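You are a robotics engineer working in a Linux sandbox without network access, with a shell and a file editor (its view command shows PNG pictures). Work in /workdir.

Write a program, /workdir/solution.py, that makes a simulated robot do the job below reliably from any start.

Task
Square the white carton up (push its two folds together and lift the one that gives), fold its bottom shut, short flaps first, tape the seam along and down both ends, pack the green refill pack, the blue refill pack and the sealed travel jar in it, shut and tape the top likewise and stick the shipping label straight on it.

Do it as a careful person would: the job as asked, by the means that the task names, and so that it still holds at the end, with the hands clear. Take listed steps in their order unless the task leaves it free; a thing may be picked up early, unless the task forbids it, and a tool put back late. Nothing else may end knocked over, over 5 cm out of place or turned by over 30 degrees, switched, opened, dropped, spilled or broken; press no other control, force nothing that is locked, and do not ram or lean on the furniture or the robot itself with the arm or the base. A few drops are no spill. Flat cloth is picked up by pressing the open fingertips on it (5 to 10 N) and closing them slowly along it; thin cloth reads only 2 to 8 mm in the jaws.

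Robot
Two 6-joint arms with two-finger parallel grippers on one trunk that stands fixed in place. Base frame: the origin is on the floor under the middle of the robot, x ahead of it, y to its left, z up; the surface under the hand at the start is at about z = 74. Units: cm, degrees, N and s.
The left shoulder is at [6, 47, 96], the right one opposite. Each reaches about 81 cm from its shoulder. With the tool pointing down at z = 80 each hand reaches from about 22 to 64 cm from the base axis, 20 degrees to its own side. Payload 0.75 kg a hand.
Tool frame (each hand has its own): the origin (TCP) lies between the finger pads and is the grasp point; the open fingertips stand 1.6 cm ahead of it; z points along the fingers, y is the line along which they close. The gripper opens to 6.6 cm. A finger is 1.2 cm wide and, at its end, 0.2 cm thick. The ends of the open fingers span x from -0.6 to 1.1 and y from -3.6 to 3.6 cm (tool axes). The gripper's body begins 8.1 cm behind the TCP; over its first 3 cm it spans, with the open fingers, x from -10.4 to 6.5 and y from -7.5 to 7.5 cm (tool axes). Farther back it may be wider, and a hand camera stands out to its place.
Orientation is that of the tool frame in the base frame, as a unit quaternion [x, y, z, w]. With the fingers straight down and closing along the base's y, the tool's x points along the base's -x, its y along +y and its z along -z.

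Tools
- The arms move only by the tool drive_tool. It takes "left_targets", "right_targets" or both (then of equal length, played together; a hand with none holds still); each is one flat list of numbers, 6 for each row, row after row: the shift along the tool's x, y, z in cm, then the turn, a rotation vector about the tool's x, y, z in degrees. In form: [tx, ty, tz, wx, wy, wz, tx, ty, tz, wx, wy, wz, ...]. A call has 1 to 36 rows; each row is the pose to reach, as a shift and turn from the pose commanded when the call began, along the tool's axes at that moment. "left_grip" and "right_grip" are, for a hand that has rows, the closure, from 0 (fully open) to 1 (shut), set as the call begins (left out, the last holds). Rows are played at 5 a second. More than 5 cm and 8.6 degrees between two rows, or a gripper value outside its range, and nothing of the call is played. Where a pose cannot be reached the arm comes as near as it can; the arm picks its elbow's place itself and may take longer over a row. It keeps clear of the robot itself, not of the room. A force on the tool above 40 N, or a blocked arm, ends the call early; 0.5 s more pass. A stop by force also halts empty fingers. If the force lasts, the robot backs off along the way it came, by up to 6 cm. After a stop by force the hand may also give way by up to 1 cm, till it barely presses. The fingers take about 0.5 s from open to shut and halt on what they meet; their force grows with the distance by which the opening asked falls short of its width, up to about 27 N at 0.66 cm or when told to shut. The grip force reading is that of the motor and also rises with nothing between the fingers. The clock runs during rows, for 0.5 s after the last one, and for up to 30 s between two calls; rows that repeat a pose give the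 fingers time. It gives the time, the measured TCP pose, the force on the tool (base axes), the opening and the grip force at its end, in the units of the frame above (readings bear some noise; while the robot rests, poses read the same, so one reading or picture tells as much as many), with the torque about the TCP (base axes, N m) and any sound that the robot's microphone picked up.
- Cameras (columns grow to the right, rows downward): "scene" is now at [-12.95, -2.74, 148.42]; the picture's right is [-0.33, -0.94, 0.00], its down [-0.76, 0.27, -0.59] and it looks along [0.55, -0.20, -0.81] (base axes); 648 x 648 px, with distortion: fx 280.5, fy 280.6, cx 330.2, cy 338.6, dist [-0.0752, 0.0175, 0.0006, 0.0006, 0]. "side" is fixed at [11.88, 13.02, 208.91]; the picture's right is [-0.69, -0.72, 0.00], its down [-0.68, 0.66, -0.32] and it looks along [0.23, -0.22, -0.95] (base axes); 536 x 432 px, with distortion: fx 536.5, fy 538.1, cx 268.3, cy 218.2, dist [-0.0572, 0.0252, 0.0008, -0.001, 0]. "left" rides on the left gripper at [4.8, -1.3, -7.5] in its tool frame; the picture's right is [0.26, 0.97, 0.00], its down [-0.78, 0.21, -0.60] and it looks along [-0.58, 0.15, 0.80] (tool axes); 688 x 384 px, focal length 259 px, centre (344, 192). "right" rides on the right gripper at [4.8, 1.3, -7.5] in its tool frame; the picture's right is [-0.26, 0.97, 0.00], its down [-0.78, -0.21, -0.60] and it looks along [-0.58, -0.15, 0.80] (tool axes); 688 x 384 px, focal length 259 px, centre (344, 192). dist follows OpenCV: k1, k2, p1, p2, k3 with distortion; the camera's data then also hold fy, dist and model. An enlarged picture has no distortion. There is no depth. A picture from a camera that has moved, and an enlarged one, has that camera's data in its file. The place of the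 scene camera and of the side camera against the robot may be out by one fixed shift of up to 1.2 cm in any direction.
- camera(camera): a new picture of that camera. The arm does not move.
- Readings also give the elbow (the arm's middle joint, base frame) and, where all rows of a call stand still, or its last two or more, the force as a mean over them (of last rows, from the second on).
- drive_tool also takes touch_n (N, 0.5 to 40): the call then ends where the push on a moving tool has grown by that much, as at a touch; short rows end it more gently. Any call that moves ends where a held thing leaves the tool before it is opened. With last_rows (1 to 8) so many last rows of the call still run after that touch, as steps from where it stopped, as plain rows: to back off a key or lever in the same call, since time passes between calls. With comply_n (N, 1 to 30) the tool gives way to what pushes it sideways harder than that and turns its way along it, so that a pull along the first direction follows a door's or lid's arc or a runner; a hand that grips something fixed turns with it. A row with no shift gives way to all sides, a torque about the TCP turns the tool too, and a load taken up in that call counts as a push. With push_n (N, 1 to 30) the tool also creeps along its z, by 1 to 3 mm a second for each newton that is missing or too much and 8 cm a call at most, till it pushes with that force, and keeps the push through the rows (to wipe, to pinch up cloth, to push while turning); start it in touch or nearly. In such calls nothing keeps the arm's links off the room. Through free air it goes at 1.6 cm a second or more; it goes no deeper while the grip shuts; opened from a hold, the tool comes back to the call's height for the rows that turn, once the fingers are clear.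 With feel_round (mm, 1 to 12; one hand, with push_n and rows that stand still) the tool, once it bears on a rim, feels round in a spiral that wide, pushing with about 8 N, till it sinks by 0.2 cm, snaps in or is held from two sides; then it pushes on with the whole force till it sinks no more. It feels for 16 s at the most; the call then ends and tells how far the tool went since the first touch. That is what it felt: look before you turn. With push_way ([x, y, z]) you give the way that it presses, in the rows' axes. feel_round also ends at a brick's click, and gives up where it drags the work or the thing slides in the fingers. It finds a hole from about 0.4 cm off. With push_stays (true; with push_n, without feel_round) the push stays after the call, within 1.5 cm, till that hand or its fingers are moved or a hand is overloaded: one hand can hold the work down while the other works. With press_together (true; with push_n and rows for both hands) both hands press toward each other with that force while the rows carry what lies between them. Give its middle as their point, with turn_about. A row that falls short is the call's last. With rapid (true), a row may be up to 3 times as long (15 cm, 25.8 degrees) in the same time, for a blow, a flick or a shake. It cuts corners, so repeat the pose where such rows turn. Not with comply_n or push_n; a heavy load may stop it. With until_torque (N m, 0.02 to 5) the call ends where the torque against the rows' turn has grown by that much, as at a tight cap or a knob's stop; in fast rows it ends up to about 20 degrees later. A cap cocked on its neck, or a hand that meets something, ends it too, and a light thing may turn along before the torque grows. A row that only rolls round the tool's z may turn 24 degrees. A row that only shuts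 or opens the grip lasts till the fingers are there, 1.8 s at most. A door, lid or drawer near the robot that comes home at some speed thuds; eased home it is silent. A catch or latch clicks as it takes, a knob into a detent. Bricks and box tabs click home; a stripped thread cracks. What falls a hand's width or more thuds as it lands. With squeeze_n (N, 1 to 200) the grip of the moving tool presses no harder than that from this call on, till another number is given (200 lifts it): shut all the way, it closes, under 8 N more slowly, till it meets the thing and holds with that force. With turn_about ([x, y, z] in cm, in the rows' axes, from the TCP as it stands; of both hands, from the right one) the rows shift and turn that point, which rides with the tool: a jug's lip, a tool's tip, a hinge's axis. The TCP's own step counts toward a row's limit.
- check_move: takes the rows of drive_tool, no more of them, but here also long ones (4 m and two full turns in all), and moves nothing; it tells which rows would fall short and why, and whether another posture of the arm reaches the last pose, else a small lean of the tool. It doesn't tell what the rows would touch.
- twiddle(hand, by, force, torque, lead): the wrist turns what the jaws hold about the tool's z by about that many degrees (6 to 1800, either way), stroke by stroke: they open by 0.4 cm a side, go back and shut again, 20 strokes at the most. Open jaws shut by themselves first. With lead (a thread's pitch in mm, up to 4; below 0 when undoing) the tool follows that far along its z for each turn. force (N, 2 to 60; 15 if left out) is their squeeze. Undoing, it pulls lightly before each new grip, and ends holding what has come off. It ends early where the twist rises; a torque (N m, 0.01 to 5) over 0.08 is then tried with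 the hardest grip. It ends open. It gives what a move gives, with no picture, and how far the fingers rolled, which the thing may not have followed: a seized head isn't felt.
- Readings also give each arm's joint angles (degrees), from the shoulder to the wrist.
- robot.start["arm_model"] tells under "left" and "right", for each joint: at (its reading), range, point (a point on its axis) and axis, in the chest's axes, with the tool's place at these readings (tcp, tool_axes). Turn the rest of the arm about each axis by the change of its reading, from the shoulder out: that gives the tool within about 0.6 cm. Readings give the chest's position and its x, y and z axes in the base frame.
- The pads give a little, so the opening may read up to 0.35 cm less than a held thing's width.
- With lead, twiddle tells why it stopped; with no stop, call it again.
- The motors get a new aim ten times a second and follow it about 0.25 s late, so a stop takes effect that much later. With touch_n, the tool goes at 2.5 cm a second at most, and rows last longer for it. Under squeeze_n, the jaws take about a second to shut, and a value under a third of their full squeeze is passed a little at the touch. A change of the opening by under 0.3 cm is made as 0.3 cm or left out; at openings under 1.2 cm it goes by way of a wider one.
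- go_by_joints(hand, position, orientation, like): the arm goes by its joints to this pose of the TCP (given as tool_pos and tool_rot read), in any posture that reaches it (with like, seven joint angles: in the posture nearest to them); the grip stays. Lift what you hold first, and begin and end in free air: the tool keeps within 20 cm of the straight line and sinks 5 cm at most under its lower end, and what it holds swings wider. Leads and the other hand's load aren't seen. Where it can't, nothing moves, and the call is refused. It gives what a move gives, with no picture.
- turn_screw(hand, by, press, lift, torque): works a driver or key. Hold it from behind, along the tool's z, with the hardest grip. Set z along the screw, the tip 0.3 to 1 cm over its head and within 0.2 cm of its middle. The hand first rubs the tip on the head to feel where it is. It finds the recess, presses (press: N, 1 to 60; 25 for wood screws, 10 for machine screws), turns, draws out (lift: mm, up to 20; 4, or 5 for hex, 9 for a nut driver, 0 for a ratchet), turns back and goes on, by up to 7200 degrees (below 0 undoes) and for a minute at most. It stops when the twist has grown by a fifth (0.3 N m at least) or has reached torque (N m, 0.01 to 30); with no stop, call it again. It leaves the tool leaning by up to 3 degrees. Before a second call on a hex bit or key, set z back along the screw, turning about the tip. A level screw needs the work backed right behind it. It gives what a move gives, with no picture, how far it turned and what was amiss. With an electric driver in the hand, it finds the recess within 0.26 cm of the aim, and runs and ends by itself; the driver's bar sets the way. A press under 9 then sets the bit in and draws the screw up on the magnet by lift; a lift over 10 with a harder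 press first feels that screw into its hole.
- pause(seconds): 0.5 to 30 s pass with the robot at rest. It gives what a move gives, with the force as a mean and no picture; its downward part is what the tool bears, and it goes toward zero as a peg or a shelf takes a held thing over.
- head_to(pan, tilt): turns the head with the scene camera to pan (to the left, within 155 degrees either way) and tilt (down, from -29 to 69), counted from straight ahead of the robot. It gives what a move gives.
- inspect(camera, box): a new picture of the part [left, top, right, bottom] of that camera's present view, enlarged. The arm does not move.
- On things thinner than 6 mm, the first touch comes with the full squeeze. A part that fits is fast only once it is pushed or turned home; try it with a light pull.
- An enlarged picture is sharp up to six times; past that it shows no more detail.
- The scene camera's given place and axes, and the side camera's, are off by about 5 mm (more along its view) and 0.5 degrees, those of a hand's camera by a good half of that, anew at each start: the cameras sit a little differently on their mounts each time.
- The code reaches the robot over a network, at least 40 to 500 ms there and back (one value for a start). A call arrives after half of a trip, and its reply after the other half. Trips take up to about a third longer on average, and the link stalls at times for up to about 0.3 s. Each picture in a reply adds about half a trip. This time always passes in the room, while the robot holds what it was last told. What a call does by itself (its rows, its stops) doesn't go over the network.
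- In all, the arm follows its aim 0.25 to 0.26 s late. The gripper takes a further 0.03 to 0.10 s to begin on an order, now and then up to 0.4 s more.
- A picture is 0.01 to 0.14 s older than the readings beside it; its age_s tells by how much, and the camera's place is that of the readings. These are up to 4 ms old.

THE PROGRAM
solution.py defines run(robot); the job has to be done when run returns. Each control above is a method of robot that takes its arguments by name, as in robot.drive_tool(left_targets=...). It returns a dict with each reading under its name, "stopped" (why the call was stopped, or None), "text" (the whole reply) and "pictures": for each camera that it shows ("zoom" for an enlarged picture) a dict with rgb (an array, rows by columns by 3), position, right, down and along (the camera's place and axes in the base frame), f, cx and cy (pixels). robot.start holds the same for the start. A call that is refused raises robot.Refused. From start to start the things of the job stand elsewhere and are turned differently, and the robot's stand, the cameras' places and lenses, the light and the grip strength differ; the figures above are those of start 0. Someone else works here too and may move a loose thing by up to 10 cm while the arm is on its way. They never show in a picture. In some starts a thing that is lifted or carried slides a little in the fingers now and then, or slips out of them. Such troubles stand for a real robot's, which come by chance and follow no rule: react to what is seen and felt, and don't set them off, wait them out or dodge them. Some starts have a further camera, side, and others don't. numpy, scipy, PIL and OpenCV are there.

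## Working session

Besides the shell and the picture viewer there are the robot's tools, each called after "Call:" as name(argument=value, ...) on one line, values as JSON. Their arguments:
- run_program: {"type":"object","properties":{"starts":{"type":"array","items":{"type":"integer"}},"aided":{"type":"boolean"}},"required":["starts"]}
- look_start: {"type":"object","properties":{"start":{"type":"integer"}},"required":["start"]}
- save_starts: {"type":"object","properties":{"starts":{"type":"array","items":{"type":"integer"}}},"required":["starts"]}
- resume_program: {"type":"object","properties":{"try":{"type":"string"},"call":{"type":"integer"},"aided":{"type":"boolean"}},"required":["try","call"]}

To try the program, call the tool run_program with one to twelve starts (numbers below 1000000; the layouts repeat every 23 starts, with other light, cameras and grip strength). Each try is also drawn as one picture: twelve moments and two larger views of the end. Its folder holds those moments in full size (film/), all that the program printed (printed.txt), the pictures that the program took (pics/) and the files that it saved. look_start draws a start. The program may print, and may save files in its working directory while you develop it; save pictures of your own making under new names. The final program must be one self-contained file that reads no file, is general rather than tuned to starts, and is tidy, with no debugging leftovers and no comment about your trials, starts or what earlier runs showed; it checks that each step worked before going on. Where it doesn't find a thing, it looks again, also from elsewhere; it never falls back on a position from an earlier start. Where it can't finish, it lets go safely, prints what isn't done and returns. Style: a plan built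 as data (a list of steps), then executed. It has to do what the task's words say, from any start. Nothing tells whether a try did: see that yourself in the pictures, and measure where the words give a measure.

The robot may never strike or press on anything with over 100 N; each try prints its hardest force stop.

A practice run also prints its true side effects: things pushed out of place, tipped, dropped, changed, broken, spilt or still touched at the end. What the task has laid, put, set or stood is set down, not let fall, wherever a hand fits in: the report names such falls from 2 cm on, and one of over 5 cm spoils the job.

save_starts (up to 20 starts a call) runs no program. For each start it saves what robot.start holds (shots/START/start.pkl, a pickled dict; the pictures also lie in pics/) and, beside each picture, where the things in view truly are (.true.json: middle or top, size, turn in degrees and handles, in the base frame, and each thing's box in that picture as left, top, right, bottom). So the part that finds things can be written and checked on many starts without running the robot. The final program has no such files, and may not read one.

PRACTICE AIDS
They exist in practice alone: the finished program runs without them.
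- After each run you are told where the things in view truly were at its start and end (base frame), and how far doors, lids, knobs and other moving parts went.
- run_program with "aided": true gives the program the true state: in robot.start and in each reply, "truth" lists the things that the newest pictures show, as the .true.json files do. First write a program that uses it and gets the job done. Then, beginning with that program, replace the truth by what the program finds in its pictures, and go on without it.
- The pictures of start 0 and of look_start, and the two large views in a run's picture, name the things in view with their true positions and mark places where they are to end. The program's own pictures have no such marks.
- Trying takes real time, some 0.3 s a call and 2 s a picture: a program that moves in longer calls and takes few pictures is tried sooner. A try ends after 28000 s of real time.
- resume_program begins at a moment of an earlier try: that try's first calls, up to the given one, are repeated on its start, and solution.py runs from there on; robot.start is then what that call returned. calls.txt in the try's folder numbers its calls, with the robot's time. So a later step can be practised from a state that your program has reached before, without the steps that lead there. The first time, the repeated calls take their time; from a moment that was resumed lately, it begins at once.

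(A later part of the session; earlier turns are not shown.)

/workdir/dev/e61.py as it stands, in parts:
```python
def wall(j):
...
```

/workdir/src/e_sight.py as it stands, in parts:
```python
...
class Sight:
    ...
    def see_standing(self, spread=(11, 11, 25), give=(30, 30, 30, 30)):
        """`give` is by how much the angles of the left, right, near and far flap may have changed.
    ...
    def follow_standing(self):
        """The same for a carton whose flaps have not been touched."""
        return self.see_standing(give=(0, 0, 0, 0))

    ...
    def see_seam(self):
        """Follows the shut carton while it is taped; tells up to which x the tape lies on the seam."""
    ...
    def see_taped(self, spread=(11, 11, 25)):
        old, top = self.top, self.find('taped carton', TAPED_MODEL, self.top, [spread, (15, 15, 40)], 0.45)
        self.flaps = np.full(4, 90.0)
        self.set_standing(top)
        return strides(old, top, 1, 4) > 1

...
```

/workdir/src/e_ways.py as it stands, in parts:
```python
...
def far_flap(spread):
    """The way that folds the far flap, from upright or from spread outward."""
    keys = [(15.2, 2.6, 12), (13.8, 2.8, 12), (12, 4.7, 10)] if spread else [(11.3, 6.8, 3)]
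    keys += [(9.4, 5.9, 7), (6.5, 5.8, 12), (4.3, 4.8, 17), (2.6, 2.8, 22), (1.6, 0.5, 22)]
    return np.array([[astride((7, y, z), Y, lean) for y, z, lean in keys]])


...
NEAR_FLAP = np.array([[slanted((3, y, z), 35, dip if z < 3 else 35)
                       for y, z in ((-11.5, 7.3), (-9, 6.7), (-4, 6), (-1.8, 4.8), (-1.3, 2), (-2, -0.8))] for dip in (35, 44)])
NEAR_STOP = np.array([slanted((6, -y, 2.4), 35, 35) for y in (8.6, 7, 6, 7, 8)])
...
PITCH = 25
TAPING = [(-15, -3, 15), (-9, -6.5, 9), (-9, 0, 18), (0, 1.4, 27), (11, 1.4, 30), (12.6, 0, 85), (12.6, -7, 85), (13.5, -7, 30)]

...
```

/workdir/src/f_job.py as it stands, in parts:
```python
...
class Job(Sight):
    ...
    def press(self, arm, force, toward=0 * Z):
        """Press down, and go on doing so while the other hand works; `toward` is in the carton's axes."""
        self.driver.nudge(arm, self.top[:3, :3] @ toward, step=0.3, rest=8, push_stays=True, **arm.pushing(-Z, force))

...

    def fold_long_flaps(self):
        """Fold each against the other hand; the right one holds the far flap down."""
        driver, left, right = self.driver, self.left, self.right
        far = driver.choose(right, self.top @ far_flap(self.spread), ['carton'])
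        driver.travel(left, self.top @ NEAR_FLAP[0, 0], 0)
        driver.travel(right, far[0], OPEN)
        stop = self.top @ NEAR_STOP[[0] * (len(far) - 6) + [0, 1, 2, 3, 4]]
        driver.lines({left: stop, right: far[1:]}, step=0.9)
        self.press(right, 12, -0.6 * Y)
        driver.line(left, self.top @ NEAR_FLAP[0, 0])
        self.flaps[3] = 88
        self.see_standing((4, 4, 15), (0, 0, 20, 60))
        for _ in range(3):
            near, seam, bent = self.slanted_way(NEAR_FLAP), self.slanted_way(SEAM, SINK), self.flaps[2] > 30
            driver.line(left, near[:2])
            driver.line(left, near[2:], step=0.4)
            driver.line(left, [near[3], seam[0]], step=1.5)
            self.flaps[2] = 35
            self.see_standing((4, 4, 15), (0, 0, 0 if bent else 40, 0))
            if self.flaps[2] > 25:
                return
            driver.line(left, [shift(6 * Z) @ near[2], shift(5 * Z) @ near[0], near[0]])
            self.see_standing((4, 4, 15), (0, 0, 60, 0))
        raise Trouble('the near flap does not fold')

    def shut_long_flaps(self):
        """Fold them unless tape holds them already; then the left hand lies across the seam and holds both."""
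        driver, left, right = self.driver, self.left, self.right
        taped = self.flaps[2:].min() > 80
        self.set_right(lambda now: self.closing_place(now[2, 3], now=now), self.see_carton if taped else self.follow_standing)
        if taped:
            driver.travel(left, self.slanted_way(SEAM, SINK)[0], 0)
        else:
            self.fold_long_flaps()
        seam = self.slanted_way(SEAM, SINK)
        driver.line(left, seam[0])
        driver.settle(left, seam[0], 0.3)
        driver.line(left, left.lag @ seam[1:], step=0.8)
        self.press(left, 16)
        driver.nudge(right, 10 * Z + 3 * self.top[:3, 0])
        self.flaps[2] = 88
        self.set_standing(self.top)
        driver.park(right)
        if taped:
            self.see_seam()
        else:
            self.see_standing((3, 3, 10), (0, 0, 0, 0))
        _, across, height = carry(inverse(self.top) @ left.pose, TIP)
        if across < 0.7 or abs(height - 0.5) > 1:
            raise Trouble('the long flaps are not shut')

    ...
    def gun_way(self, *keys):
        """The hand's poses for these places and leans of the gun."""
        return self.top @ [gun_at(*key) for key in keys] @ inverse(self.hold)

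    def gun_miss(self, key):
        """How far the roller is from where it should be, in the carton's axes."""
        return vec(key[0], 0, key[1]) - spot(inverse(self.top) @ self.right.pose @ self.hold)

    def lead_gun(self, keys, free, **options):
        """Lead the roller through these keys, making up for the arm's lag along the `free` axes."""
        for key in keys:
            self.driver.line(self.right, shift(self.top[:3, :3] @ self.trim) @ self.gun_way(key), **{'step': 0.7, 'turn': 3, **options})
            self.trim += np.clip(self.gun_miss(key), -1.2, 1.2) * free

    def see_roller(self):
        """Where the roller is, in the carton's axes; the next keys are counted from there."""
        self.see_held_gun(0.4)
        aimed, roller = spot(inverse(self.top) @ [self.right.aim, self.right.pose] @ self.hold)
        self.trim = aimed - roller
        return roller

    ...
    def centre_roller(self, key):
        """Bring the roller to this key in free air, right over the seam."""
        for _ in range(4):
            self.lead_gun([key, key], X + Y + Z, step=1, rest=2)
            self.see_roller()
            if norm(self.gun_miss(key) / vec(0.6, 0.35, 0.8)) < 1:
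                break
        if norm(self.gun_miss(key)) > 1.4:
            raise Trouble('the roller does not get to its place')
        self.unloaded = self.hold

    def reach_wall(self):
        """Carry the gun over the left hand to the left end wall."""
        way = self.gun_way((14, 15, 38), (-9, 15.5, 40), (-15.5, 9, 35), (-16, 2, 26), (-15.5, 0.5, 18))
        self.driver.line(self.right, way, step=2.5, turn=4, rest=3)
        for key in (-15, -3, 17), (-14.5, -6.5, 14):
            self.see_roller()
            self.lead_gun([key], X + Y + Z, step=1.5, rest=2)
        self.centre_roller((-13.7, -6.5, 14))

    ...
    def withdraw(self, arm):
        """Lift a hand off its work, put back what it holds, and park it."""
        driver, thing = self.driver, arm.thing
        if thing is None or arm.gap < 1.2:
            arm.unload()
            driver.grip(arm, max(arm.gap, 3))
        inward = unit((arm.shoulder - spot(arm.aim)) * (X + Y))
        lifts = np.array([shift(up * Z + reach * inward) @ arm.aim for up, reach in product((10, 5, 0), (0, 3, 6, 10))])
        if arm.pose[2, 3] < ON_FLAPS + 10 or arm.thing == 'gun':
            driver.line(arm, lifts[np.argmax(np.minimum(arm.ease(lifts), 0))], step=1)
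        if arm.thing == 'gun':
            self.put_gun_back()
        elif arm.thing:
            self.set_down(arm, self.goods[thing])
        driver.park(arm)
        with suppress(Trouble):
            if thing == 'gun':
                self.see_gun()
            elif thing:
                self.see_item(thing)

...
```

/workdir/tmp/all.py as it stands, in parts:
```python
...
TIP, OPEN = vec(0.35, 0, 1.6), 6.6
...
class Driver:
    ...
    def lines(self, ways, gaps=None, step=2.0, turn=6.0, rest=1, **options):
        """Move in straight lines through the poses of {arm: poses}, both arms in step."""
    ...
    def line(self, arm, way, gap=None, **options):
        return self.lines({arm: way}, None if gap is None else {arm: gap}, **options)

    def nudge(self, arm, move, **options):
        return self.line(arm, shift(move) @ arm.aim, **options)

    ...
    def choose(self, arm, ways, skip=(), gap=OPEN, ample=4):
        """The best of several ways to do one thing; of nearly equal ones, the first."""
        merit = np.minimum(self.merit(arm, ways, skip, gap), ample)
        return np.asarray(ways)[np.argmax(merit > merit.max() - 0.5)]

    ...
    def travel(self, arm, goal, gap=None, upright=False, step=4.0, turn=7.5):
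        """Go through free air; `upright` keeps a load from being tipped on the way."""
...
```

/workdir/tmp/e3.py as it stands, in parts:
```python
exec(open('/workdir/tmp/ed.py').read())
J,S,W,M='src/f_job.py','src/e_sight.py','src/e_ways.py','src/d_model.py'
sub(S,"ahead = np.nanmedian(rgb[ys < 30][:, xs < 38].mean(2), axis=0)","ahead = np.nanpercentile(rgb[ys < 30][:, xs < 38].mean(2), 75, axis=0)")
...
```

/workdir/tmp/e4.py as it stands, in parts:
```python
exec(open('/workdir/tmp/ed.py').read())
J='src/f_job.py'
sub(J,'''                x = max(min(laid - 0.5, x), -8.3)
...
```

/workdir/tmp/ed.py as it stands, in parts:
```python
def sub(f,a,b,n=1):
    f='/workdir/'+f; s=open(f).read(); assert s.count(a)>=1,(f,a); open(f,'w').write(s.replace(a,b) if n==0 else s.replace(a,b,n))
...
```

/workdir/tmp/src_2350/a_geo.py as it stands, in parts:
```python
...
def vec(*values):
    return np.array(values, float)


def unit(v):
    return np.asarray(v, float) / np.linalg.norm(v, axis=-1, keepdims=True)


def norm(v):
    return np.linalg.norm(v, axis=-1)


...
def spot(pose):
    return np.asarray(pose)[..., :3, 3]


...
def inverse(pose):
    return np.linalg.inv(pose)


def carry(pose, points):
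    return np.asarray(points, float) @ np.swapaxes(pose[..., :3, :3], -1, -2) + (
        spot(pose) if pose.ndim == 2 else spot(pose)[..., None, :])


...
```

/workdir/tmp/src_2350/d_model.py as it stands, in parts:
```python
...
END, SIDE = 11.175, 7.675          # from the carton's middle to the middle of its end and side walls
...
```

```bash
cd /workdir; cp -r src tmp/src_0057; cat > tmp/e1.py <<'EOF'
exec(open('/workdir/tmp/ed.py').read())
f='src/f_job.py'
sub(f,'''    def fold_long_flaps(self):
        """Fold each against the other hand; the right one holds the far flap down."""
        driver, left, right = self.driver, self.left, self.right
        far = driver.choose(right, self.top @ far_flap(self.spread), ['carton'])
        driver.travel(left, self.top @ NEAR_FLAP[0, 0], 0)
        driver.travel(right, far[0], OPEN)
        stop = self.top @ NEAR_STOP[[0] * (len(far) - 6) + [0, 1, 2, 3, 4]]
        driver.lines({left: stop, right: far[1:]}, step=0.9)
        self.press(right, 12, -0.6 * Y)
        driver.line(left, self.top @ NEAR_FLAP[0, 0])
        self.flaps[3] = 88
        self.see_standing((4, 4, 15), (0, 0, 20, 60))
        for _ in range(3):
''','''    def stand_firm(self):
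        """Push the left hand on by as much as it has given way to the carton's near wall."""
        for _ in range(3):
            yielded = -SIDE - 0.5 - carry(inverse(self.top) @ self.left.pose, TIP)[1]
            if yielded > 0.4:
                self.driver.nudge(self.left, min(yielded, 1.5) * self.top[:3, 1], step=0.6)

    def fold_far_flap(self):
        """Fold it against the left hand, and hold it down."""
        driver, left, right = self.driver, self.left, self.right
        for _ in range(3):
            far = driver.choose(right, self.top @ far_flap(self.spread), ['carton'])
            driver.travel(left, self.top @ NEAR_FLAP[0, 0], 0)
            driver.travel(right, far[0], OPEN)
            if not self.follow_standing():
                break
        stop = self.top @ NEAR_STOP[[0] * (len(far) - 6) + [0, 1, 2, 3, 4]]
        driver.lines({left: stop[:-2], right: far[1:-2]}, step=0.9)
        for k in -2, -1:
            self.stand_firm()
            driver.lines({left: left.aim @ inverse(stop[k - 1]) @ stop[k], right: far[k]}, step=0.9)
        self.press(right, 12, -0.6 * Y)
        driver.line(left, self.top @ NEAR_FLAP[0, 0])
        self.flaps[3] = 88
        self.see_standing((4, 4, 15), (0, 0, 20, 60))

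    def fold_near_flap(self):
        """Bend it so far that it stays leaning in."""
        driver, left = self.driver, self.left
        for _ in range(3):
''')
sub(f,'''            self.fold_long_flaps()
''','''            self.fold_far_flap()
            self.fold_near_flap()
''')
sub(f,'''        for _ in range(4):
            self.lead_gun([key, key], X + Y + Z, step=1, rest=2)
            self.see_roller()
            if norm(self.gun_miss(key) / vec(0.6, 0.35, 0.8)) < 1:
                break
        if norm(self.gun_miss(key)) > 1.4:
''','''        for gain in 1, 1, 0.4, 0.4, 0.2:
            self.lead_gun([key, key], gain * (X + Y + Z), step=1, rest=2)
            self.see_roller()
            if norm(self.gun_miss(key) / vec(0.6, 0.35, 0.8)) < 1:
                break
        if norm(self.gun_miss(key) / vec(1.5, 1.1, 2)) > 1:
''')
sub(f,'''        way = self.gun_way((14, 15, 38), (-9, 15.5, 40), (-15.5, 9, 35), (-16, 2, 26), (-15.5, 0.5, 18))
        self.driver.line(self.right, way, step=2.5, turn=4, rest=3)
''','''        self.driver.line(self.right, self.gun_way(*OVER_CARTON), step=2.5, turn=4, rest=3)
''')
sub(f,'''        inward = unit((arm.shoulder - spot(arm.aim)) * (X + Y))
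''','''        if arm.thing == 'gun' and (spot(inverse(self.top) @ arm.pose @ self.hold)[[0, 2]] < 0).all():
            driver.line(arm, self.gun_way(*OVER_CARTON[::-1]), step=1.5, turn=4)
        inward = unit((arm.shoulder - spot(arm.aim)) * (X + Y))
''')
f='src/e_ways.py'
sub(f,'''TAPING = [''','''OVER_CARTON = [(14, 15, 38), (-9, 15.5, 40), (-15.5, 9, 35), (-16, 2, 26), (-15.5, 0.5, 18)]
TAPING = [''')
f='src/e_sight.py'
sub(f,'''            with suppress(Trouble):
                return self.see_taped()
        return''','''            with suppress(Trouble):
                moved = self.see_taped()
                if self.see_seam() > -6:
                    return moved
        return''')
EOF
python3 tmp/e1.py; grep -n "^END\|^SIDE\|SIDE.*=" src/d_model.py src/a_geo.py | head; cat dev/s2.py; cat dv.sh; grep -n "fold_long" -r dev tmp/t5.py; grep -n "body\|blocked" runs/155_start1206/log.txt | head -20
```

```text
src/d_model.py:3:END, SIDE = 11.175, 7.675          # from the carton's middle to the middle of its end and side walls
LOUD=()
def farfold(j):
    driver,left,right=j.driver,j.left,j.right
    far = driver.choose(right, j.top @ far_flap(j.spread), ['carton'])
    driver.travel(left, j.top @ NEAR_FLAP[0, 0], 0)
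    driver.travel(right, far[0], OPEN)
    stop = j.top @ NEAR_STOP[[0] * (len(far) - 6) + [0, 1, 2, 3, 4]]
    def rp(k):
        T=truth(j); j.lastview=j.eye.look(spot(j.top),24); n=j.keep('far',T)
        print(k,n,*['%s tip %s err %s F %s'%(a.name[0],carry(inverse(j.top)@a.pose,TIP),(spot(a.pose)-spot(a.aim))@j.top[:3,:3],a.force@j.top[:3,:3]) for a in driver.arms],boxrep(j,T))
    rp('start')
    for k in range(len(stop)):
        driver.lines({left: stop[k], right: far[k+1]}, step=0.9); rp(k)
STEPS=[('x',)]*6+[('farfold',)]
#!/bin/bash
# dv.sh steps.py [run mark]
cat src/[a-f]*.py dev/aid.py "$1" > solution.py; python3 -m py_compile solution.py || exit
[ -n "$2" ] && ./res.sh $2 $3
exit 0
dev/s5.py:1:CLOSE=[('fold_short_flaps',),('fold_long_flaps',),('take_gun',),('reach_wall',),('tape_left_wall',),('tape_top',),('tape_right_wall',),('put_gun_back',),('check_tape',)]
dev/e55.py:1:CLOSE=[('fold_short_flaps',),('fold_long_flaps',),('take_gun',),('reach_wall',),('tape_left_wall',),('tape_top',),('tape_right_wall',),('put_gun_back',)]
dev/e55.py:3:LOUD=('fold_long_flaps',)
dev/s4.py:1:CLOSE=[('fold_short_flaps',),('fold_long_flaps',),('take_gun',),('reach_wall',),('tape_left_wall',),('tape_top',),('tape_right_wall',),('put_gun_back',),('check_tape',)]
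149:   [534 drive_tool]  ["left hand out of reach, approached as far as the arm can: row 8 (row 8: the arm would meet the robot's body; s"]
150:   [535 drive_tool] row 4 (left hand): the arm was blocked (hand on something outside); th []
151:   [536 drive_tool] row 1 (left hand): the arm was blocked (hand on something outside); th []
156:   [540 drive_tool] row 3 (left hand): the arm was blocked (hand on something outside); th []
```

```bash
cd /workdir; cat dev/aid.py; cat tmp/sm.py
```

```text
import pickle,base64,time,json,io,zlib
from PIL import Image
np.set_printoptions(precision=1,suppress=True,linewidth=170)
tell=print
def print(*a):
    if not globals().get('QUIET'): tell(*a)
    with open('log.txt','a') as f: tell(*a,file=f)
class Count:
    def __init__(s,r,n=0): s._r=r; s.n=n; s.start=r.start; s.Refused=r.Refused; s.T={}; s.time=r.start['time']; s.note(r.start)
    def note(s,r):
        s.time=r.get('time',s.time); s.fresh=r.get('truth') or []; s.seen=s.time if s.fresh and r.get('pictures') else None
        for t in s.fresh: s.T[t['name'].replace('white carton ','')]=dict(t,time=s.time)
    def __getattr__(s,k):
        f=getattr(s._r,k)
        def g(**kw):
            s.n+=1; r=f(**kw); s.note(r)
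            ex=[l for l in r.get('text','').split('\n') if 'heard' in l or 'reach' in l]
            if (r.get('stopped') and 'as was asked' not in r['stopped']) or ex: print('   [%d %s]'%(s.n,k),(r.get('stopped') or '').replace('the force on the tool passed its limit','F').replace('stopped in ','')[:70],[e[:110] for e in ex])
            if 0: print('   push',[(h[0],r[h+'_contact_force']) for h in('left','right') if h+'_targets' in kw],[l[:200] for l in r['text'].split('\n') if 'push' in l])
            return r
        return g
def P(T): return '(%.1f %.1f %.1f y%.0f)'%(*spot(T),heading(T))
def rep(j,tag,*arms):
    for a in arms or j.driver.arms: print('  ',tag,a.name[0],'tip',carry(a.pose,TIP),'err',spot(a.pose)-spot(a.aim),'F',a.force,'w',a.gap,'ease %.1f'%a.ease(a.pose))
def truth(j):
    r=j.driver.robot; T={}; j.packs={}
    for c in('scene','side')[:1 if globals().get('QUIET') else 2]:
        try:
            if not globals().get('QUIET') or r.seen!=r.time: r.camera(camera=c)
        except Exception: continue
        for t in r.fresh:
            T[t['name'].replace('white carton ','')]=t
            if t['name']=='refill pack': j.packs[tuple(t['centre'])]=t
    return T
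def snap(j,name,point=None,half=22):
    if point is None: point=spot(j.top) if hasattr(j,'top') else carry(j.flat,(6,0,5))
    v=j.eye.look(point,half); j.k=getattr(j,'k',0)+1; n='v%03d_%s'%(j.k,name); Image.fromarray(np.asarray(v.picture['rgb'])).save(n+'.png')
    meta=dict(pic={k:x for k,x in v.picture.items() if k!='rgb'},fix=j.eye.fix,truth=j.driver.robot.fresh,arms=[(a.name,a.pose,a.gap,a.load) for a in j.driver.arms],state={k:x for k,x in j.__dict__.items() if k in('flat','top','shear','gun','goods','edge','hold')},blocks=j.driver.blocks)
    pickle.dump(meta,open(n+'.pkl','wb')); return v
def angles(T): return ' '.join('%s=%d'%(''.join(x[0] for x in n.split()),t['now']) for n,t in sorted(T.items()) if 'now' in t)
def tube(T):
    """centre, u along front wall, v toward top flaps, shear"""
    g=lambda n:np.array(T[n]['centre']) if n in T else None
    w=[n for n in('left wall','right wall','back wall') if n in T]
    th=T[w[0]]['now'] if w[0]!='back wall' else 180-T[w[0]]['now']; v=-unit(T[w[0]]['axis'])
    n=[n for n in T if n.endswith('flap') and n.startswith(('front','back'))][0]
    u=unit(T[n]['axis'])*(1 if n.startswith('front')==('top' in n) else -1); e=u*cos(th)+np.cross(u,v)*sin(th)
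    M=[c+d for c,d in((g('white carton'),e*7.5+np.cross(u,v)*.175),(g('back wall'),-e*7.5-np.cross(u,v)*.175)) if c is not None]
    if not M: M=[c+d for c,d in((g('left wall'),u*END),(g('right wall'),-u*END)) if c is not None]
    return np.mean(M,0),u,v,th
def true_gun(j,T):
    t=T['blue tape gun']; H=np.array(t['handles'][0]); d=unit(np.array(t['centre'])-H)
    y0=j.right.pose[:3,1] if len(j.right.load) or t['tilt']>3 else np.cross(Z,d); y0=unit(y0-d*(d@y0)); best=None
    for y1 in(y0,-y0):
      for ph in np.arange(-15,15.1,0.25):
        y=spin(d,ph)[:3,:3]@y1; a=d*cos(10.5)-y*sin(10.5); bb=y*cos(10.5)+d*sin(10.5); n=np.cross(a,bb)
        e=wrap(atan(a[1],a[0])-t['yaw'])**2*(a[0]**2+a[1]**2)+(np.degrees(np.arccos(np.clip(n[2],-1,1)))-t['tilt'])**2+0.003*ph*ph+(50 if bb[1]<0 else 0)
        if best is None or e<best[0]: best=(e,a,bb,n)
    e,a,bb,n=best; return frame(H+a*23.15-bb*3.8,n,bb)
def tcar(j):
    T=truth(j)
    try:
        M,u,v,th=tube(T); return M,u,v,th,T
    except Exception: return None,None,None,None,T
LOG=[]
_play=Driver.play
def play(d,paths,*a,**k):
    r=_play(d,paths,*a,**k)
    for arm in paths:
        if not arm.adrift: LOG.append((arm.name,arm.sent,arm.read,arm.force,np.array(d.reply[arm.name+'_ft_torque']),len(arm.load)))
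    if getattr(d,'loud',0): print('     [%d]'%d.robot.n,*['%s tip %s err %s F %s w %.1f'%(a.name[0],carry(inverse(d.ref())@a.pose,TIP),(spot(a.pose)-spot(a.aim))@d.ref()[:3,:3],a.force@d.ref()[:3,:3],a.gap) for a in paths],'' if r else 'STOP')
    return r
Driver.play=play
def loud(j,on=1): j.driver.loud=on; Driver.ref=lambda d:j.top if hasattr(j,'top') else j.flat
class Aided(Job):
    def see_item_from(j,arm,name):
        old=j.goods[name]; r=Job.see_item_from(j,arm,name); print('   v%d hand'%j.keep('hand'),name,P(old),'->',P(j.goods[name]),'q %.2f'%j.quality); return r
    def features(j,*a,**k):
        f=Job.features(j,*a,**k); j.lastview=f.view; j.lastf=f; return f
    def keep(j,name,T=None):
        v=j.lastview; j.k=getattr(j,'k',0)+1; n='v%03d_%s'%(j.k,name); Image.fromarray(np.asarray(v.picture['rgb'])).save(n+'.png')
        meta=dict(pic={k:x for k,x in v.picture.items() if k!='rgb'},fix=j.eye.fix,truth=T,arms=[(a.name,a.pose,a.gap,a.load) for a in j.driver.arms],state={k:x for k,x in j.__dict__.items() if isinstance(x,(np.ndarray,float,int,dict))},blocks=j.driver.blocks)
        pickle.dump(meta,open(n+'.pkl','wb')); return j.k
    def see_all(j):
        Job.see_all(j); print('edge %.1f %.1f'%(j.edge,j.side_edge),'gun',P(j.gun),'label',P(j.label),[P(g) for g in j.goods.values()])
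    def see_item(j,name,*a):
        old=j.goods[name]; m=Job.see_item(j,name,*a)
        if m and not a: print('   moved',name,P(old),P(j.goods[name]))
        return m
    def see_lying(j,*a,**kw):
        try: return Job.see_lying(j,*a,**kw)
        finally:
            M,u,v,th,T=tcar(j); k=j.keep('lying',T); s=''
            if M is not None: C=M-u*7.5*cos(th); s='true (%.1f %.1f y%.0f) z %.1f sh %.0f'%(C[0],C[1],atan(u[1],u[0]),M[2],th)
            print('   v%d lying'%k,P(j.flat),'sh %.0f q %.2f'%(j.shear,j.quality),s)
    def see_standing(j,*a,**kw):
        try: return Job.see_standing(j,*a,**kw)
        finally:
            M,u,v,th,T=tcar(j); k=j.keep('top',T); s=''
            if M is not None:
                up=v*np.sign(v[2]); u=u*np.sign(u@j.top[:3,0]); O=M+up*WALL; e='bottom' if v[2]<0 else 'top'
                s='true (%.1f %.1f y%.0f) z %.1f tilt %.0f sh %.0f '%(O[0],O[1],atan(u[1],u[0]),O[2],np.degrees(np.arccos(min(1,up[2]))),th)+angles({n:t for n,t in T.items() if e in n})
            print('   v%d top'%k,P(j.top),'sh %.0f'%j.shear,j.flaps.round(),'q %.2f'%j.quality,s)
def gunrep(j,T,G=None):
    if 'blue tape gun' not in T: return None,'gun unseen'
    G=true_gun(j,T); h=inverse(G)@j.right.pose; g=inverse(j.top)@G
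    return G,'grip %s pitch %.0f off %.1f %.1f | roller %s lean %.0f tilt %.1f yaw %.1f'%(spot(h),atan(h[2,2],h[0,2]),np.degrees(np.arcsin(h[0,1])),np.degrees(np.arcsin(h[2,1])),spot(g),atan(-g[0,0],-g[2,0]),np.degrees(np.arcsin(g[2,2])),np.degrees(np.arcsin(g[0,2])))
def shot(j,name,half=22):
    T=truth(j); G,s=gunrep(j,T); j.lastview=j.eye.look(carry(G,(-4,0,0)) if G is not None else spot(j.top),half); j.truegun=G if G is not None else np.eye(4); print('   v%d'%j.keep(name,T),name,s+boxrep(j,T))
Aided.shot=shot
def _sgf(j,arm):
    old=j.gun; r=Job.see_gun_from(j,arm); k=j.keep('hand'); T=truth(j); print('   v%d hand gun'%k,P(old),'->',P(j.gun),'q %.2f'%j.quality,'true',P(true_gun(j,T)) if 'blue tape gun' in T else ''); return r
Aided.see_gun_from=_sgf
def _shg(j,*a):
    try: Job.see_held_gun(j,*a)
    finally:
        T=truth(j); G,s=gunrep(j,T); j.truegun=G if G is not None else np.eye(4); g=j.right.pose@j.hold; h=inverse(j.hold)
        print('   v%d held'%j.keep('held',T),'q %.2f'%j.quality,'err',(spot(g)-spot(j.truegun))@j.top[:3,:3],s)
Aided.see_held_gun=_shg
def boxrep(j,T):
    try: M,u,v,th=tube(T)
    except Exception: return ''
    up=v*np.sign(v[2]); u=u*np.sign(u@j.top[:3,0]); O=carry(inverse(j.top),M+up*WALL); e='bottom' if v[2]<0 else 'top'
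    return ' || box %s y%.0f t%.0f '%(O,wrap(atan(u[1],u[0])-heading(j.top)),np.degrees(np.arccos(min(1,up[2]))))+angles({n:t for n,t in T.items() if e in n and n[0] in 'fb'})
def say(j,k):
    T=truth(j); print(np.round(k,1) if not isinstance(k,str) else k,'fk',spot(inverse(j.top)@j.right.pose@j.hold),gunrep(j,T)[1][5:].replace(' tilt',' t').replace(' yaw',' y')+boxrep(j,T),j.driver.reply['right_ft_torque'][0])
Aided.say=say
def items(j,T=None):
    T=truth(j); out=[]
    for t in list(j.packs.values())+[T[n] for n in T if 'jar' in n]:
        c=carry(inverse(j.top),t['centre'])
        if abs(c[0])<16 and abs(c[1])<12: out.append('%s y%.0f t%.0f'%(c,wrap(t['yaw']-heading(j.top),180),t.get('tilt',0)))
    return ' | '.join(sorted(set(out)))+boxrep(j,T)
def _lo(j,place):
    n=j.driver.robot.n; g=Job.lower(j,place); print('   lowered in',j.driver.robot.n-n,'calls, off',spot(j.left.pose-g)@j.top[:3,:3],'aside',spot(inverse(j.top)@g-place),'F',j.left.force); return g
Aided.lower=_lo
def _sp(j,name,place):
    r=Job.see_packed(j,name,place); print('   v%d'%j.keep('peek'),name,'q %.2f'%j.quality,r is not None and P(r),'inside',j.see_inside(name),'true',items(j)); return r
Aided.see_packed=_sp
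def _st(j,*a):
    try: return Job.see_taped(j,*a)
    finally:
        T=truth(j); f=j.lastf; print('   v%d taped'%j.keep('taped',T),P(j.top),'q %.2f'%f.quality(posed(j.top,TAPED_MODEL)),j.tape_end(f,j.top,SEAM_TAPE)[0],boxrep(j,T))
Aided.see_taped=_st
def _ss(j):
    r=Job.see_seam(j); T=truth(j); print('   v%d seam'%j.keep('seam',T),P(j.top),'q %.2f laid %.1f'%(j.quality,r),boxrep(j,T)); return r
Aided.see_seam=_ss
def _sw(j,arm):
    r=Job.see_wall_tape(j,arm); print('   v%d wall'%j.keep('wall'),arm.name,r); return r
Aided.see_wall_tape=_sw
def _sc(j,a):
    r=Job.see_carried(j,a); M,u,v,th,T=tcar(j); print('   v%d carried'%j.keep('carried',T),'q %.2f'%j.quality,spot(inverse(a)@r),turn_of(inverse(a)@r),'true',None if M is None else (carry(inverse(a),M+3*v*np.sign(v[2])),v@a[:3,:3]*57)); return r
Aided.see_carried=_sc
def labrep(j,T):
    t=T.get('shipping label')
    if not t: return 'label unseen'
    try:
        M,u,v,th=tube(T); up=v*np.sign(v[2]); u=u*np.sign(u@j.top[:3,0]); top=frame(M+up*WALL,up,np.cross(up,u))
    except Exception: top=j.top
    return 'true %s yaw %.1f tilt %s z %s'%(carry(inverse(top),t['centre']),wrap(t['yaw']+90-heading(top),180),t['tilt'],t['foot_top_z'])
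def _shl(j,l):
    r=Job.see_held_label(j,l); T=truth(j); print('   v%d held label'%j.keep('label',T),'q %.2f'%j.quality,P(inverse(l)@r),labrep(j,T)); return r
Aided.see_held_label=_shl
def say_label(j,s):
    T=truth(j); print('   v%d stuck'%j.keep('stuck',T),P(inverse(j.top)@s),'q %.2f'%j.lastf.quality(posed(s,STUCK_LABEL_MODEL)),labrep(j,T))
def _pl(j):
    pass
def _fi(j,name,*a):
    r=Job.find(j,name,*a)
    if name=='label on the carton': say_label(j,r)
    return r
Aided.find=_fi
def note_(j,tag):
    M,u,v,th,T=tcar(j); print('    ',tag,M,th,*[(a.name[0],carry(inverse(j.flat)@a.pose,TIP),a.force) for a in j.driver.arms])
Aided.note_=note_
def mark(j,i):
    r=j.driver.robot; keep=j.calibration.sightings,j.eye.whole; j.driver.robot=j.eye.robot=None; j.calibration.sightings=[]
    w=j.eye.whole=View(dict(j.eye.whole.picture,rgb=np.zeros((648,648,3),np.uint8)),j.eye.fix); reply=j.driver.reply; j.driver.reply={k:x for k,x in reply.items() if k not in('pictures','truth')}
    own=lambda o:{k:x for k,x in o.__dict__.items() if k not in('driver','eye','calibration','left','right','arms','whole','robot','sightings','touches','troubles') and not isinstance(x,(View,Arm,Features))}
    st=dict(n=r.n,i=i,job=own(j),driver=own(j.driver),left=own(j.left),right=own(j.right),eye=own(j.eye),pic={k:x for k,x in w.picture.items() if k!='rgb'})
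    pickle.dump(st,open('mark_%s.pkl'%i,'wb')); j.driver.robot=j.eye.robot=r; j.calibration.sightings,j.eye.whole=keep; j.driver.reply=reply
def begin(robot,cls):
    if 'RESUME' not in globals(): return cls(Count(robot)),0
    st=pickle.loads(base64.b64decode(RESUME)); r=Count(robot,st['n']); j=cls.__new__(cls); j.__dict__.update(st['job'])
    d=j.driver=Driver.__new__(Driver); d.__dict__.update(st['driver']); d.robot=r; d.left,d.right=d.arms=j.left,j.right=Arm('left'),Arm('right'); j.left.__dict__.update(st['left']); j.right.__dict__.update(st['right'])
    e=j.eye=Eye.__new__(Eye); e.__dict__.update(st['eye']); e.robot=r; e.whole=View(dict(st['pic'],rgb=np.zeros((648,648,3),np.uint8)),e.fix); j.calibration=Calibration(d,e)
    d.blocks={n:b if isinstance(b,list) else [b] for n,b in d.blocks.items()}
    if 'gun' in d.blocks: j.set_gun(j.gun)
    j.troubles=Trouble,robot.Refused,ValueError; j.__dict__.setdefault('gun_home',j.gun); j.__dict__.setdefault('stands',hasattr(j,'top'))
    if 'sag' not in st['left']: j.left.sag=j.right.sag=vec(0,.55,.35,0,0,0)
    return j,st['i']
def run_plan(j,i0):
    import traceback
    plan=[]; n=0; skip=[i0]
    def wrapped(i,name):
        def act(j,*args):
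            if i<skip[0]: return
            skip[0]=0; t0=time.process_time(); loud(j,name in globals().get('LOUD',()))
            try: getattr(j,name)(*args)
            except Exception as e:
                m=('TROUBLE',i+1,name,args,repr(e)[:150],[(f.name,f.lineno) for f in traceback.extract_tb(e.__traceback__)[1:]][-3:],'call',j.driver.robot.n); print(*m)
                if globals().get('QUIET'): tell(*m)
                rep(j,'at'); snap(j,'trouble',point=None if hasattr(j,'flat') else vec(40,0,74),half=35); raise
            mark(j,i+1); print('#%d %s done: call %d t=%.0f cpu %.0f margin %.1f rss %d'%(i+1,name,j.driver.robot.n,j.driver.robot.time,time.process_time()-t0,getattr(j,'margin',0),__import__('resource').getrusage(0).ru_maxrss//1024))
        return act
    for title,actions in PLAN:
        new=[(wrapped(n+k,a[0].__name__),*a[1:]) for k,a in enumerate(actions) if n+k<globals().get('UPTO',99)]; n+=len(actions)
        if new: plan.append((title,new))
    execute(j,plan); tell('end',j.driver.robot.n,open('log.txt').read().split('\n')[-2][:100])
def _wd(j,arm):
    try: Job.withdraw(j,arm); print('   withdrawn',arm.name)
    except Exception as e:
        import traceback; print('   WITHDRAW',arm.name,repr(e)[:100],[(f.name,f.lineno) for f in traceback.extract_tb(e.__traceback__)[1:]][-3:]); raise
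Aided.withdraw=_wd
def run(robot):
    j,i0=begin(robot,Aided); loud(j,0)
    if 'STEPS' not in globals(): return run_plan(j,globals().get('FROM',i0))
    for i,(name,*args) in list(enumerate(STEPS))[i0:]:
        t0=time.process_time(); loud(j,name in globals().get('LOUD',()))
        try: (getattr(j,name) if hasattr(j,name) else lambda *a:globals()[name](j,*a))(*args)
        except Exception as e:
            import traceback; m=('TROUBLE',i,name,args,repr(e),[(f.name,f.lineno) for f in traceback.extract_tb(e.__traceback__)[1:]][-4:],'call',j.driver.robot.n); print(*m)
            if globals().get('QUIET'): tell(*m)
            rep(j,'at'); snap(j,'trouble',point=None if hasattr(j,'flat') else vec(40,0,74),half=35); return
        mark(j,i+1); print('#%d %s done: call %d t=%.0f cpu %.0f margin %.1f rss %d'%(i+1,name,j.driver.robot.n,j.driver.robot.time,time.process_time()-t0,getattr(j,'margin',0),__import__('resource').getrusage(0).ru_maxrss//1024))
import sys,re
# sm.py dir from to : compact seam story
on=False
for l in open('runs/%s/log.txt'%sys.argv[1]):
    if l.startswith(sys.argv[2]): on=True
    if not on: continue
    m=re.search(r'(v\d+) held q (\S+) err (\[.*?\]).*pitch (\S+).*roller (\[.*\]) lean (\d+)',l)
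    if m: print(m[1],'r',re.sub(' +',' ',m[5]),'p'+m[4],end='; ')
    elif 'heard' in l: print(re.search(r'heard: ([a-z, ]*)',l)[1],end='; ')
    else: print('\n'+re.sub(' +',' ',l.strip())[:170],end=' ')
    if l.startswith(sys.argv[3]): break
print()
```

```bash
cd /workdir; sed -n 136,172p runs/155_start1206/log.txt | cut -c1-230; cat > tmp/t6.py <<'EOF'
exec(open('/workdir/tmp/t2.py').read().split('#MAIN')[0]) if 0 else None
EOF
cat tmp/t2.py | head -30; grep -n "^53[2-6]" runs/155_start1206/calls.txt | cut -c1-400
```

```text
   v85 blue pack q 0.84 (7.1 0.9 -9.6 y95) inside True true [ 7.1  0.4 -9.6] y-85 t0 | [-7.1  0.4 -9.6] y87 t0 || box [ 0.3 -0.4 -0. ] y-2 t0 btf=0 ftf=-46
   v86 hand jar (59.4 37.9 79.1 y0) -> (59.4 37.9 79.1 y0) q 0.94
   v87 top (29.5 1.3 86.3 y-84) sh 90 [  2.  -0.  -5. -34.] q 0.35 true (29.1 0.9 y-86) z 86.2 tilt 0 sh 88 btf=0 ftf=-46 ltf=-1 rtf=0
   lowered in 3 calls, off [ 0.1  0.3 -0.1] aside [0. 0. 0.] F [-2.   2.8 11. ]
   v88 jar q 0.89 (-0.2 2.3 -6.5 y90) inside True true [ 0.   1.8 -6.8] y-11 t0 | [ 7.1  0.4 -9.6] y-85 t0 | [-7.1  0.3 -9.6] y87 t0 || box [ 0.3 -0.5 -0. ] y-2 t0 btf=0 ftf=-46
#19 pack done: call 494 t=1228 cpu 11 margin 0.7 rss 364
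   v89 top (29.5 1.4 86.3 y-85) sh 90 [  1.  -1.  -5. -34.] q 0.38 true (29.1 0.9 y-86) z 86.2 tilt 0 sh 88 btf=0 ftf=-46 ltf=-1 rtf=0
   v90 top (33.0 -12.7 86.3 y-90) sh 90 [ 83.  95.  -2. -34.] q 0.52 true (32.6 -13.0 y-92) z 86.2 tilt 0 sh 88 btf=0 ftf=-46 ltf=97 rtf=97
   v91 top (32.9 -12.6 86.3 y-91) sh 90 [ 86.  92.  -2. -34.] q 0.44 true (32.6 -13.0 y-92) z 86.2 tilt 0 sh 88 btf=0 ftf=-46 ltf=97 rtf=97
   v92 top (33.2 -12.8 86.3 y-90) sh 90 [ 94.  95.  -1. -34.] q 0.51 true (33.0 -13.2 y-92) z 86.2 tilt 0 sh 88 btf=0 ftf=-46 ltf=98 rtf=98
#20 fold_short_flaps done: call 519 t=1309 cpu 9 margin 0.3 rss 364
   v93 top (33.0 -13.3 86.3 y-94) sh 90 [94. 95. -0. 92.] q 0.60 true (32.6 -13.2 y-94) z 86.2 tilt 0 sh 88 btf=1 ftf=90 ltf=98 rtf=98
   v94 top (32.8 -13.3 86.3 y-94) sh 90 [94. 95. 53. 92.] q 0.61 true (32.6 -13.2 y-94) z 86.2 tilt 0 sh 88 btf=46 ftf=90 ltf=98 rtf=98
   [534 drive_tool]  ["left hand out of reach, approached as far as the arm can: row 8 (row 8: the arm would meet the robot's body; s"]
   [535 drive_tool] row 4 (left hand): the arm was blocked (hand on something outside); th []
   [536 drive_tool] row 1 (left hand): the arm was blocked (hand on something outside); th []
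TROUBLE 21 shut_long_flaps () Trouble('the right arm was stopped on its way') [('shut_long_flaps', 1806), ('park', 460), ('travel', 452)] call 536
   at l tip [ 34.8 -18.1  86.9] err [ 0.  -0.1 -0. ] F [-0.8  6.1 16.2] w 0.0 ease 1.4
   at r tip [ 37.3 -21.   87.1] err [ 0.  0. -0.] F [-1.8 -1.  -0.5] w 6.58 ease 10.2
Could not shut and tape the top: the right arm was stopped on its way.
   [540 drive_tool] row 3 (left hand): the arm was blocked (hand on something outside); th []
   WITHDRAW right Trouble('the right arm was stopped on its way') [('withdraw', 2367), ('park', 460), ('travel', 452)]
   withdrawn left
   withdrawn right
   v96 taped (32.8 -13.3 86.3 y-94) q 0.10 -10.5 
   v97 top (32.7 -12.5 86.3 y-95) sh 90 [94. 95. 47. 54.] q 0.55 
   v98 top (32.7 -12.6 86.3 y-94) sh 90 [94. 95. 47. 54.] q 0.53 true (32.4 -13.0 y-95) z 86.2 tilt 0 sh 88 btf=49 ftf=53 ltf=98 rtf=98
   v99 top (37.0 -12.9 86.3 y-91) sh 90 [94. 95. 47. 54.] q 0.53 
   v100 top (36.5 -13.2 86.3 y-93) sh 90 [94. 95. 50. 78.] q 0.63 true (36.3 -13.3 y-93) z 86.2 tilt 0 sh 88 btf=48 ftf=90 ltf=97 rtf=97
   v101 top (36.6 -12.9 86.3 y-91) sh 90 [94. 95. 35. 78.] q 0.47 true (36.3 -13.3 y-93) z 86.2 tilt 0 sh 88 btf=51 ftf=90 ltf=97 rtf=97
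   v102 top (36.1 -13.1 86.3 y-90) sh 90 [94. 95. 88. 78.] q 0.40 true (36.2 -13.4 y-93) z 86.2 tilt 0 sh 88 btf=88 ftf=91 ltf=106 rtf=97
#21 shut_long_flaps done: call 581 t=1496 cpu 8 margin 1.8 rss 365
   v103 hand gun (49.4 -54.9 76.9 y22) -> (50.0 -54.6 76.9 y23) q 0.91 true (48.7 -56.0 76.9 y21)
   v104 held q 0.83 err [-0.3  0.7 -0.2] grip [-23.5   3.9   0.6] pitch 14 off -0.1 0.2 | roller [20.3  4.3  3.5] lean 34 tilt 9.1 yaw 5.1
   v105 held q 0.87 err [-0.4  0.6 -0.2] grip [-23.6   3.9   0.5] pitch 25 off -0.2 -0.7 | roller [20.  -0.2  3.2] lean 34 tilt -0.9 yaw -0.3
#22 take_gun done: call 600 t=1545 cpu 4 margin 1.8 rss 365
   v106 held q 0.85 err [-0.3  0.2 -0.3] grip [-23.6   4.    0.2] pitch 25 off 0.2 0.2 | roller [-14.6  -0.9  -0. ] lean 17 tilt -0.1 yaw -0.2
exec(open('/workdir/dev/dry.py').read())
def why(j,arm,ways,skip=()):
    ways=np.array(ways); d=j.driver
    for w in ways.reshape(-1,*ways.shape[-3:]):
        b=arm.balls(w,OPEN); g={n:box_gap(x,b).min() for n,x in [*[('body%d'%k,(x[0],x[1]+1.5)) for k,x in enumerate(BODY)],*[(n+'.'*k,x) for n,xs in d.blocks.items() if n not in skip for k,x in enumerate(xs)]] if n not in skip}; g['table']=(b[...,6:,2]-b[...,6:,3]).min()-74; n=min(g,key=g.get)
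        print('  ease',arm.ease(w),'q5',arm.joints(w)[:,4].round(),'q6',arm.joints(w)[:,5].round(),'r',norm(arm.wrist(w)).round(),n,'%.1f'%g[n])
def tell(j):
    arm,goal,gap,up=j.driver.last; d=j.driver; o=d.other(arm)
    for n,p in(('from',arm.aim),('to',goal)):
        b=arm.balls(p,gap); g={n:box_gap(x,b).min() for n,x in [*[('body%d'%k,(x[0],x[1]+1.5)) for k,x in enumerate(BODY)],*[(n+'.'*k,x) for n,xs in d.blocks.items() for k,x in enumerate(xs)]]}; g['table']=(b[:,2]-b[:,3]).min()-74; g['other']=ball_gap(b,o.balls(o.pose))-1
        print('  ',arm.name,n,spot(p),'z',p[:3,2],'q',arm.joints(p).round(),'ease %.1f'%arm.ease(p),{k:round(v,1) for k,v in g.items() if v<3})
532:532 1356.9 s drive_tool
533:533 1360.5 s drive_tool
534:534 1363.1 s drive_tool
535:535 1364.9 s drive_tool
536:536 1366.1 s drive_tool
```

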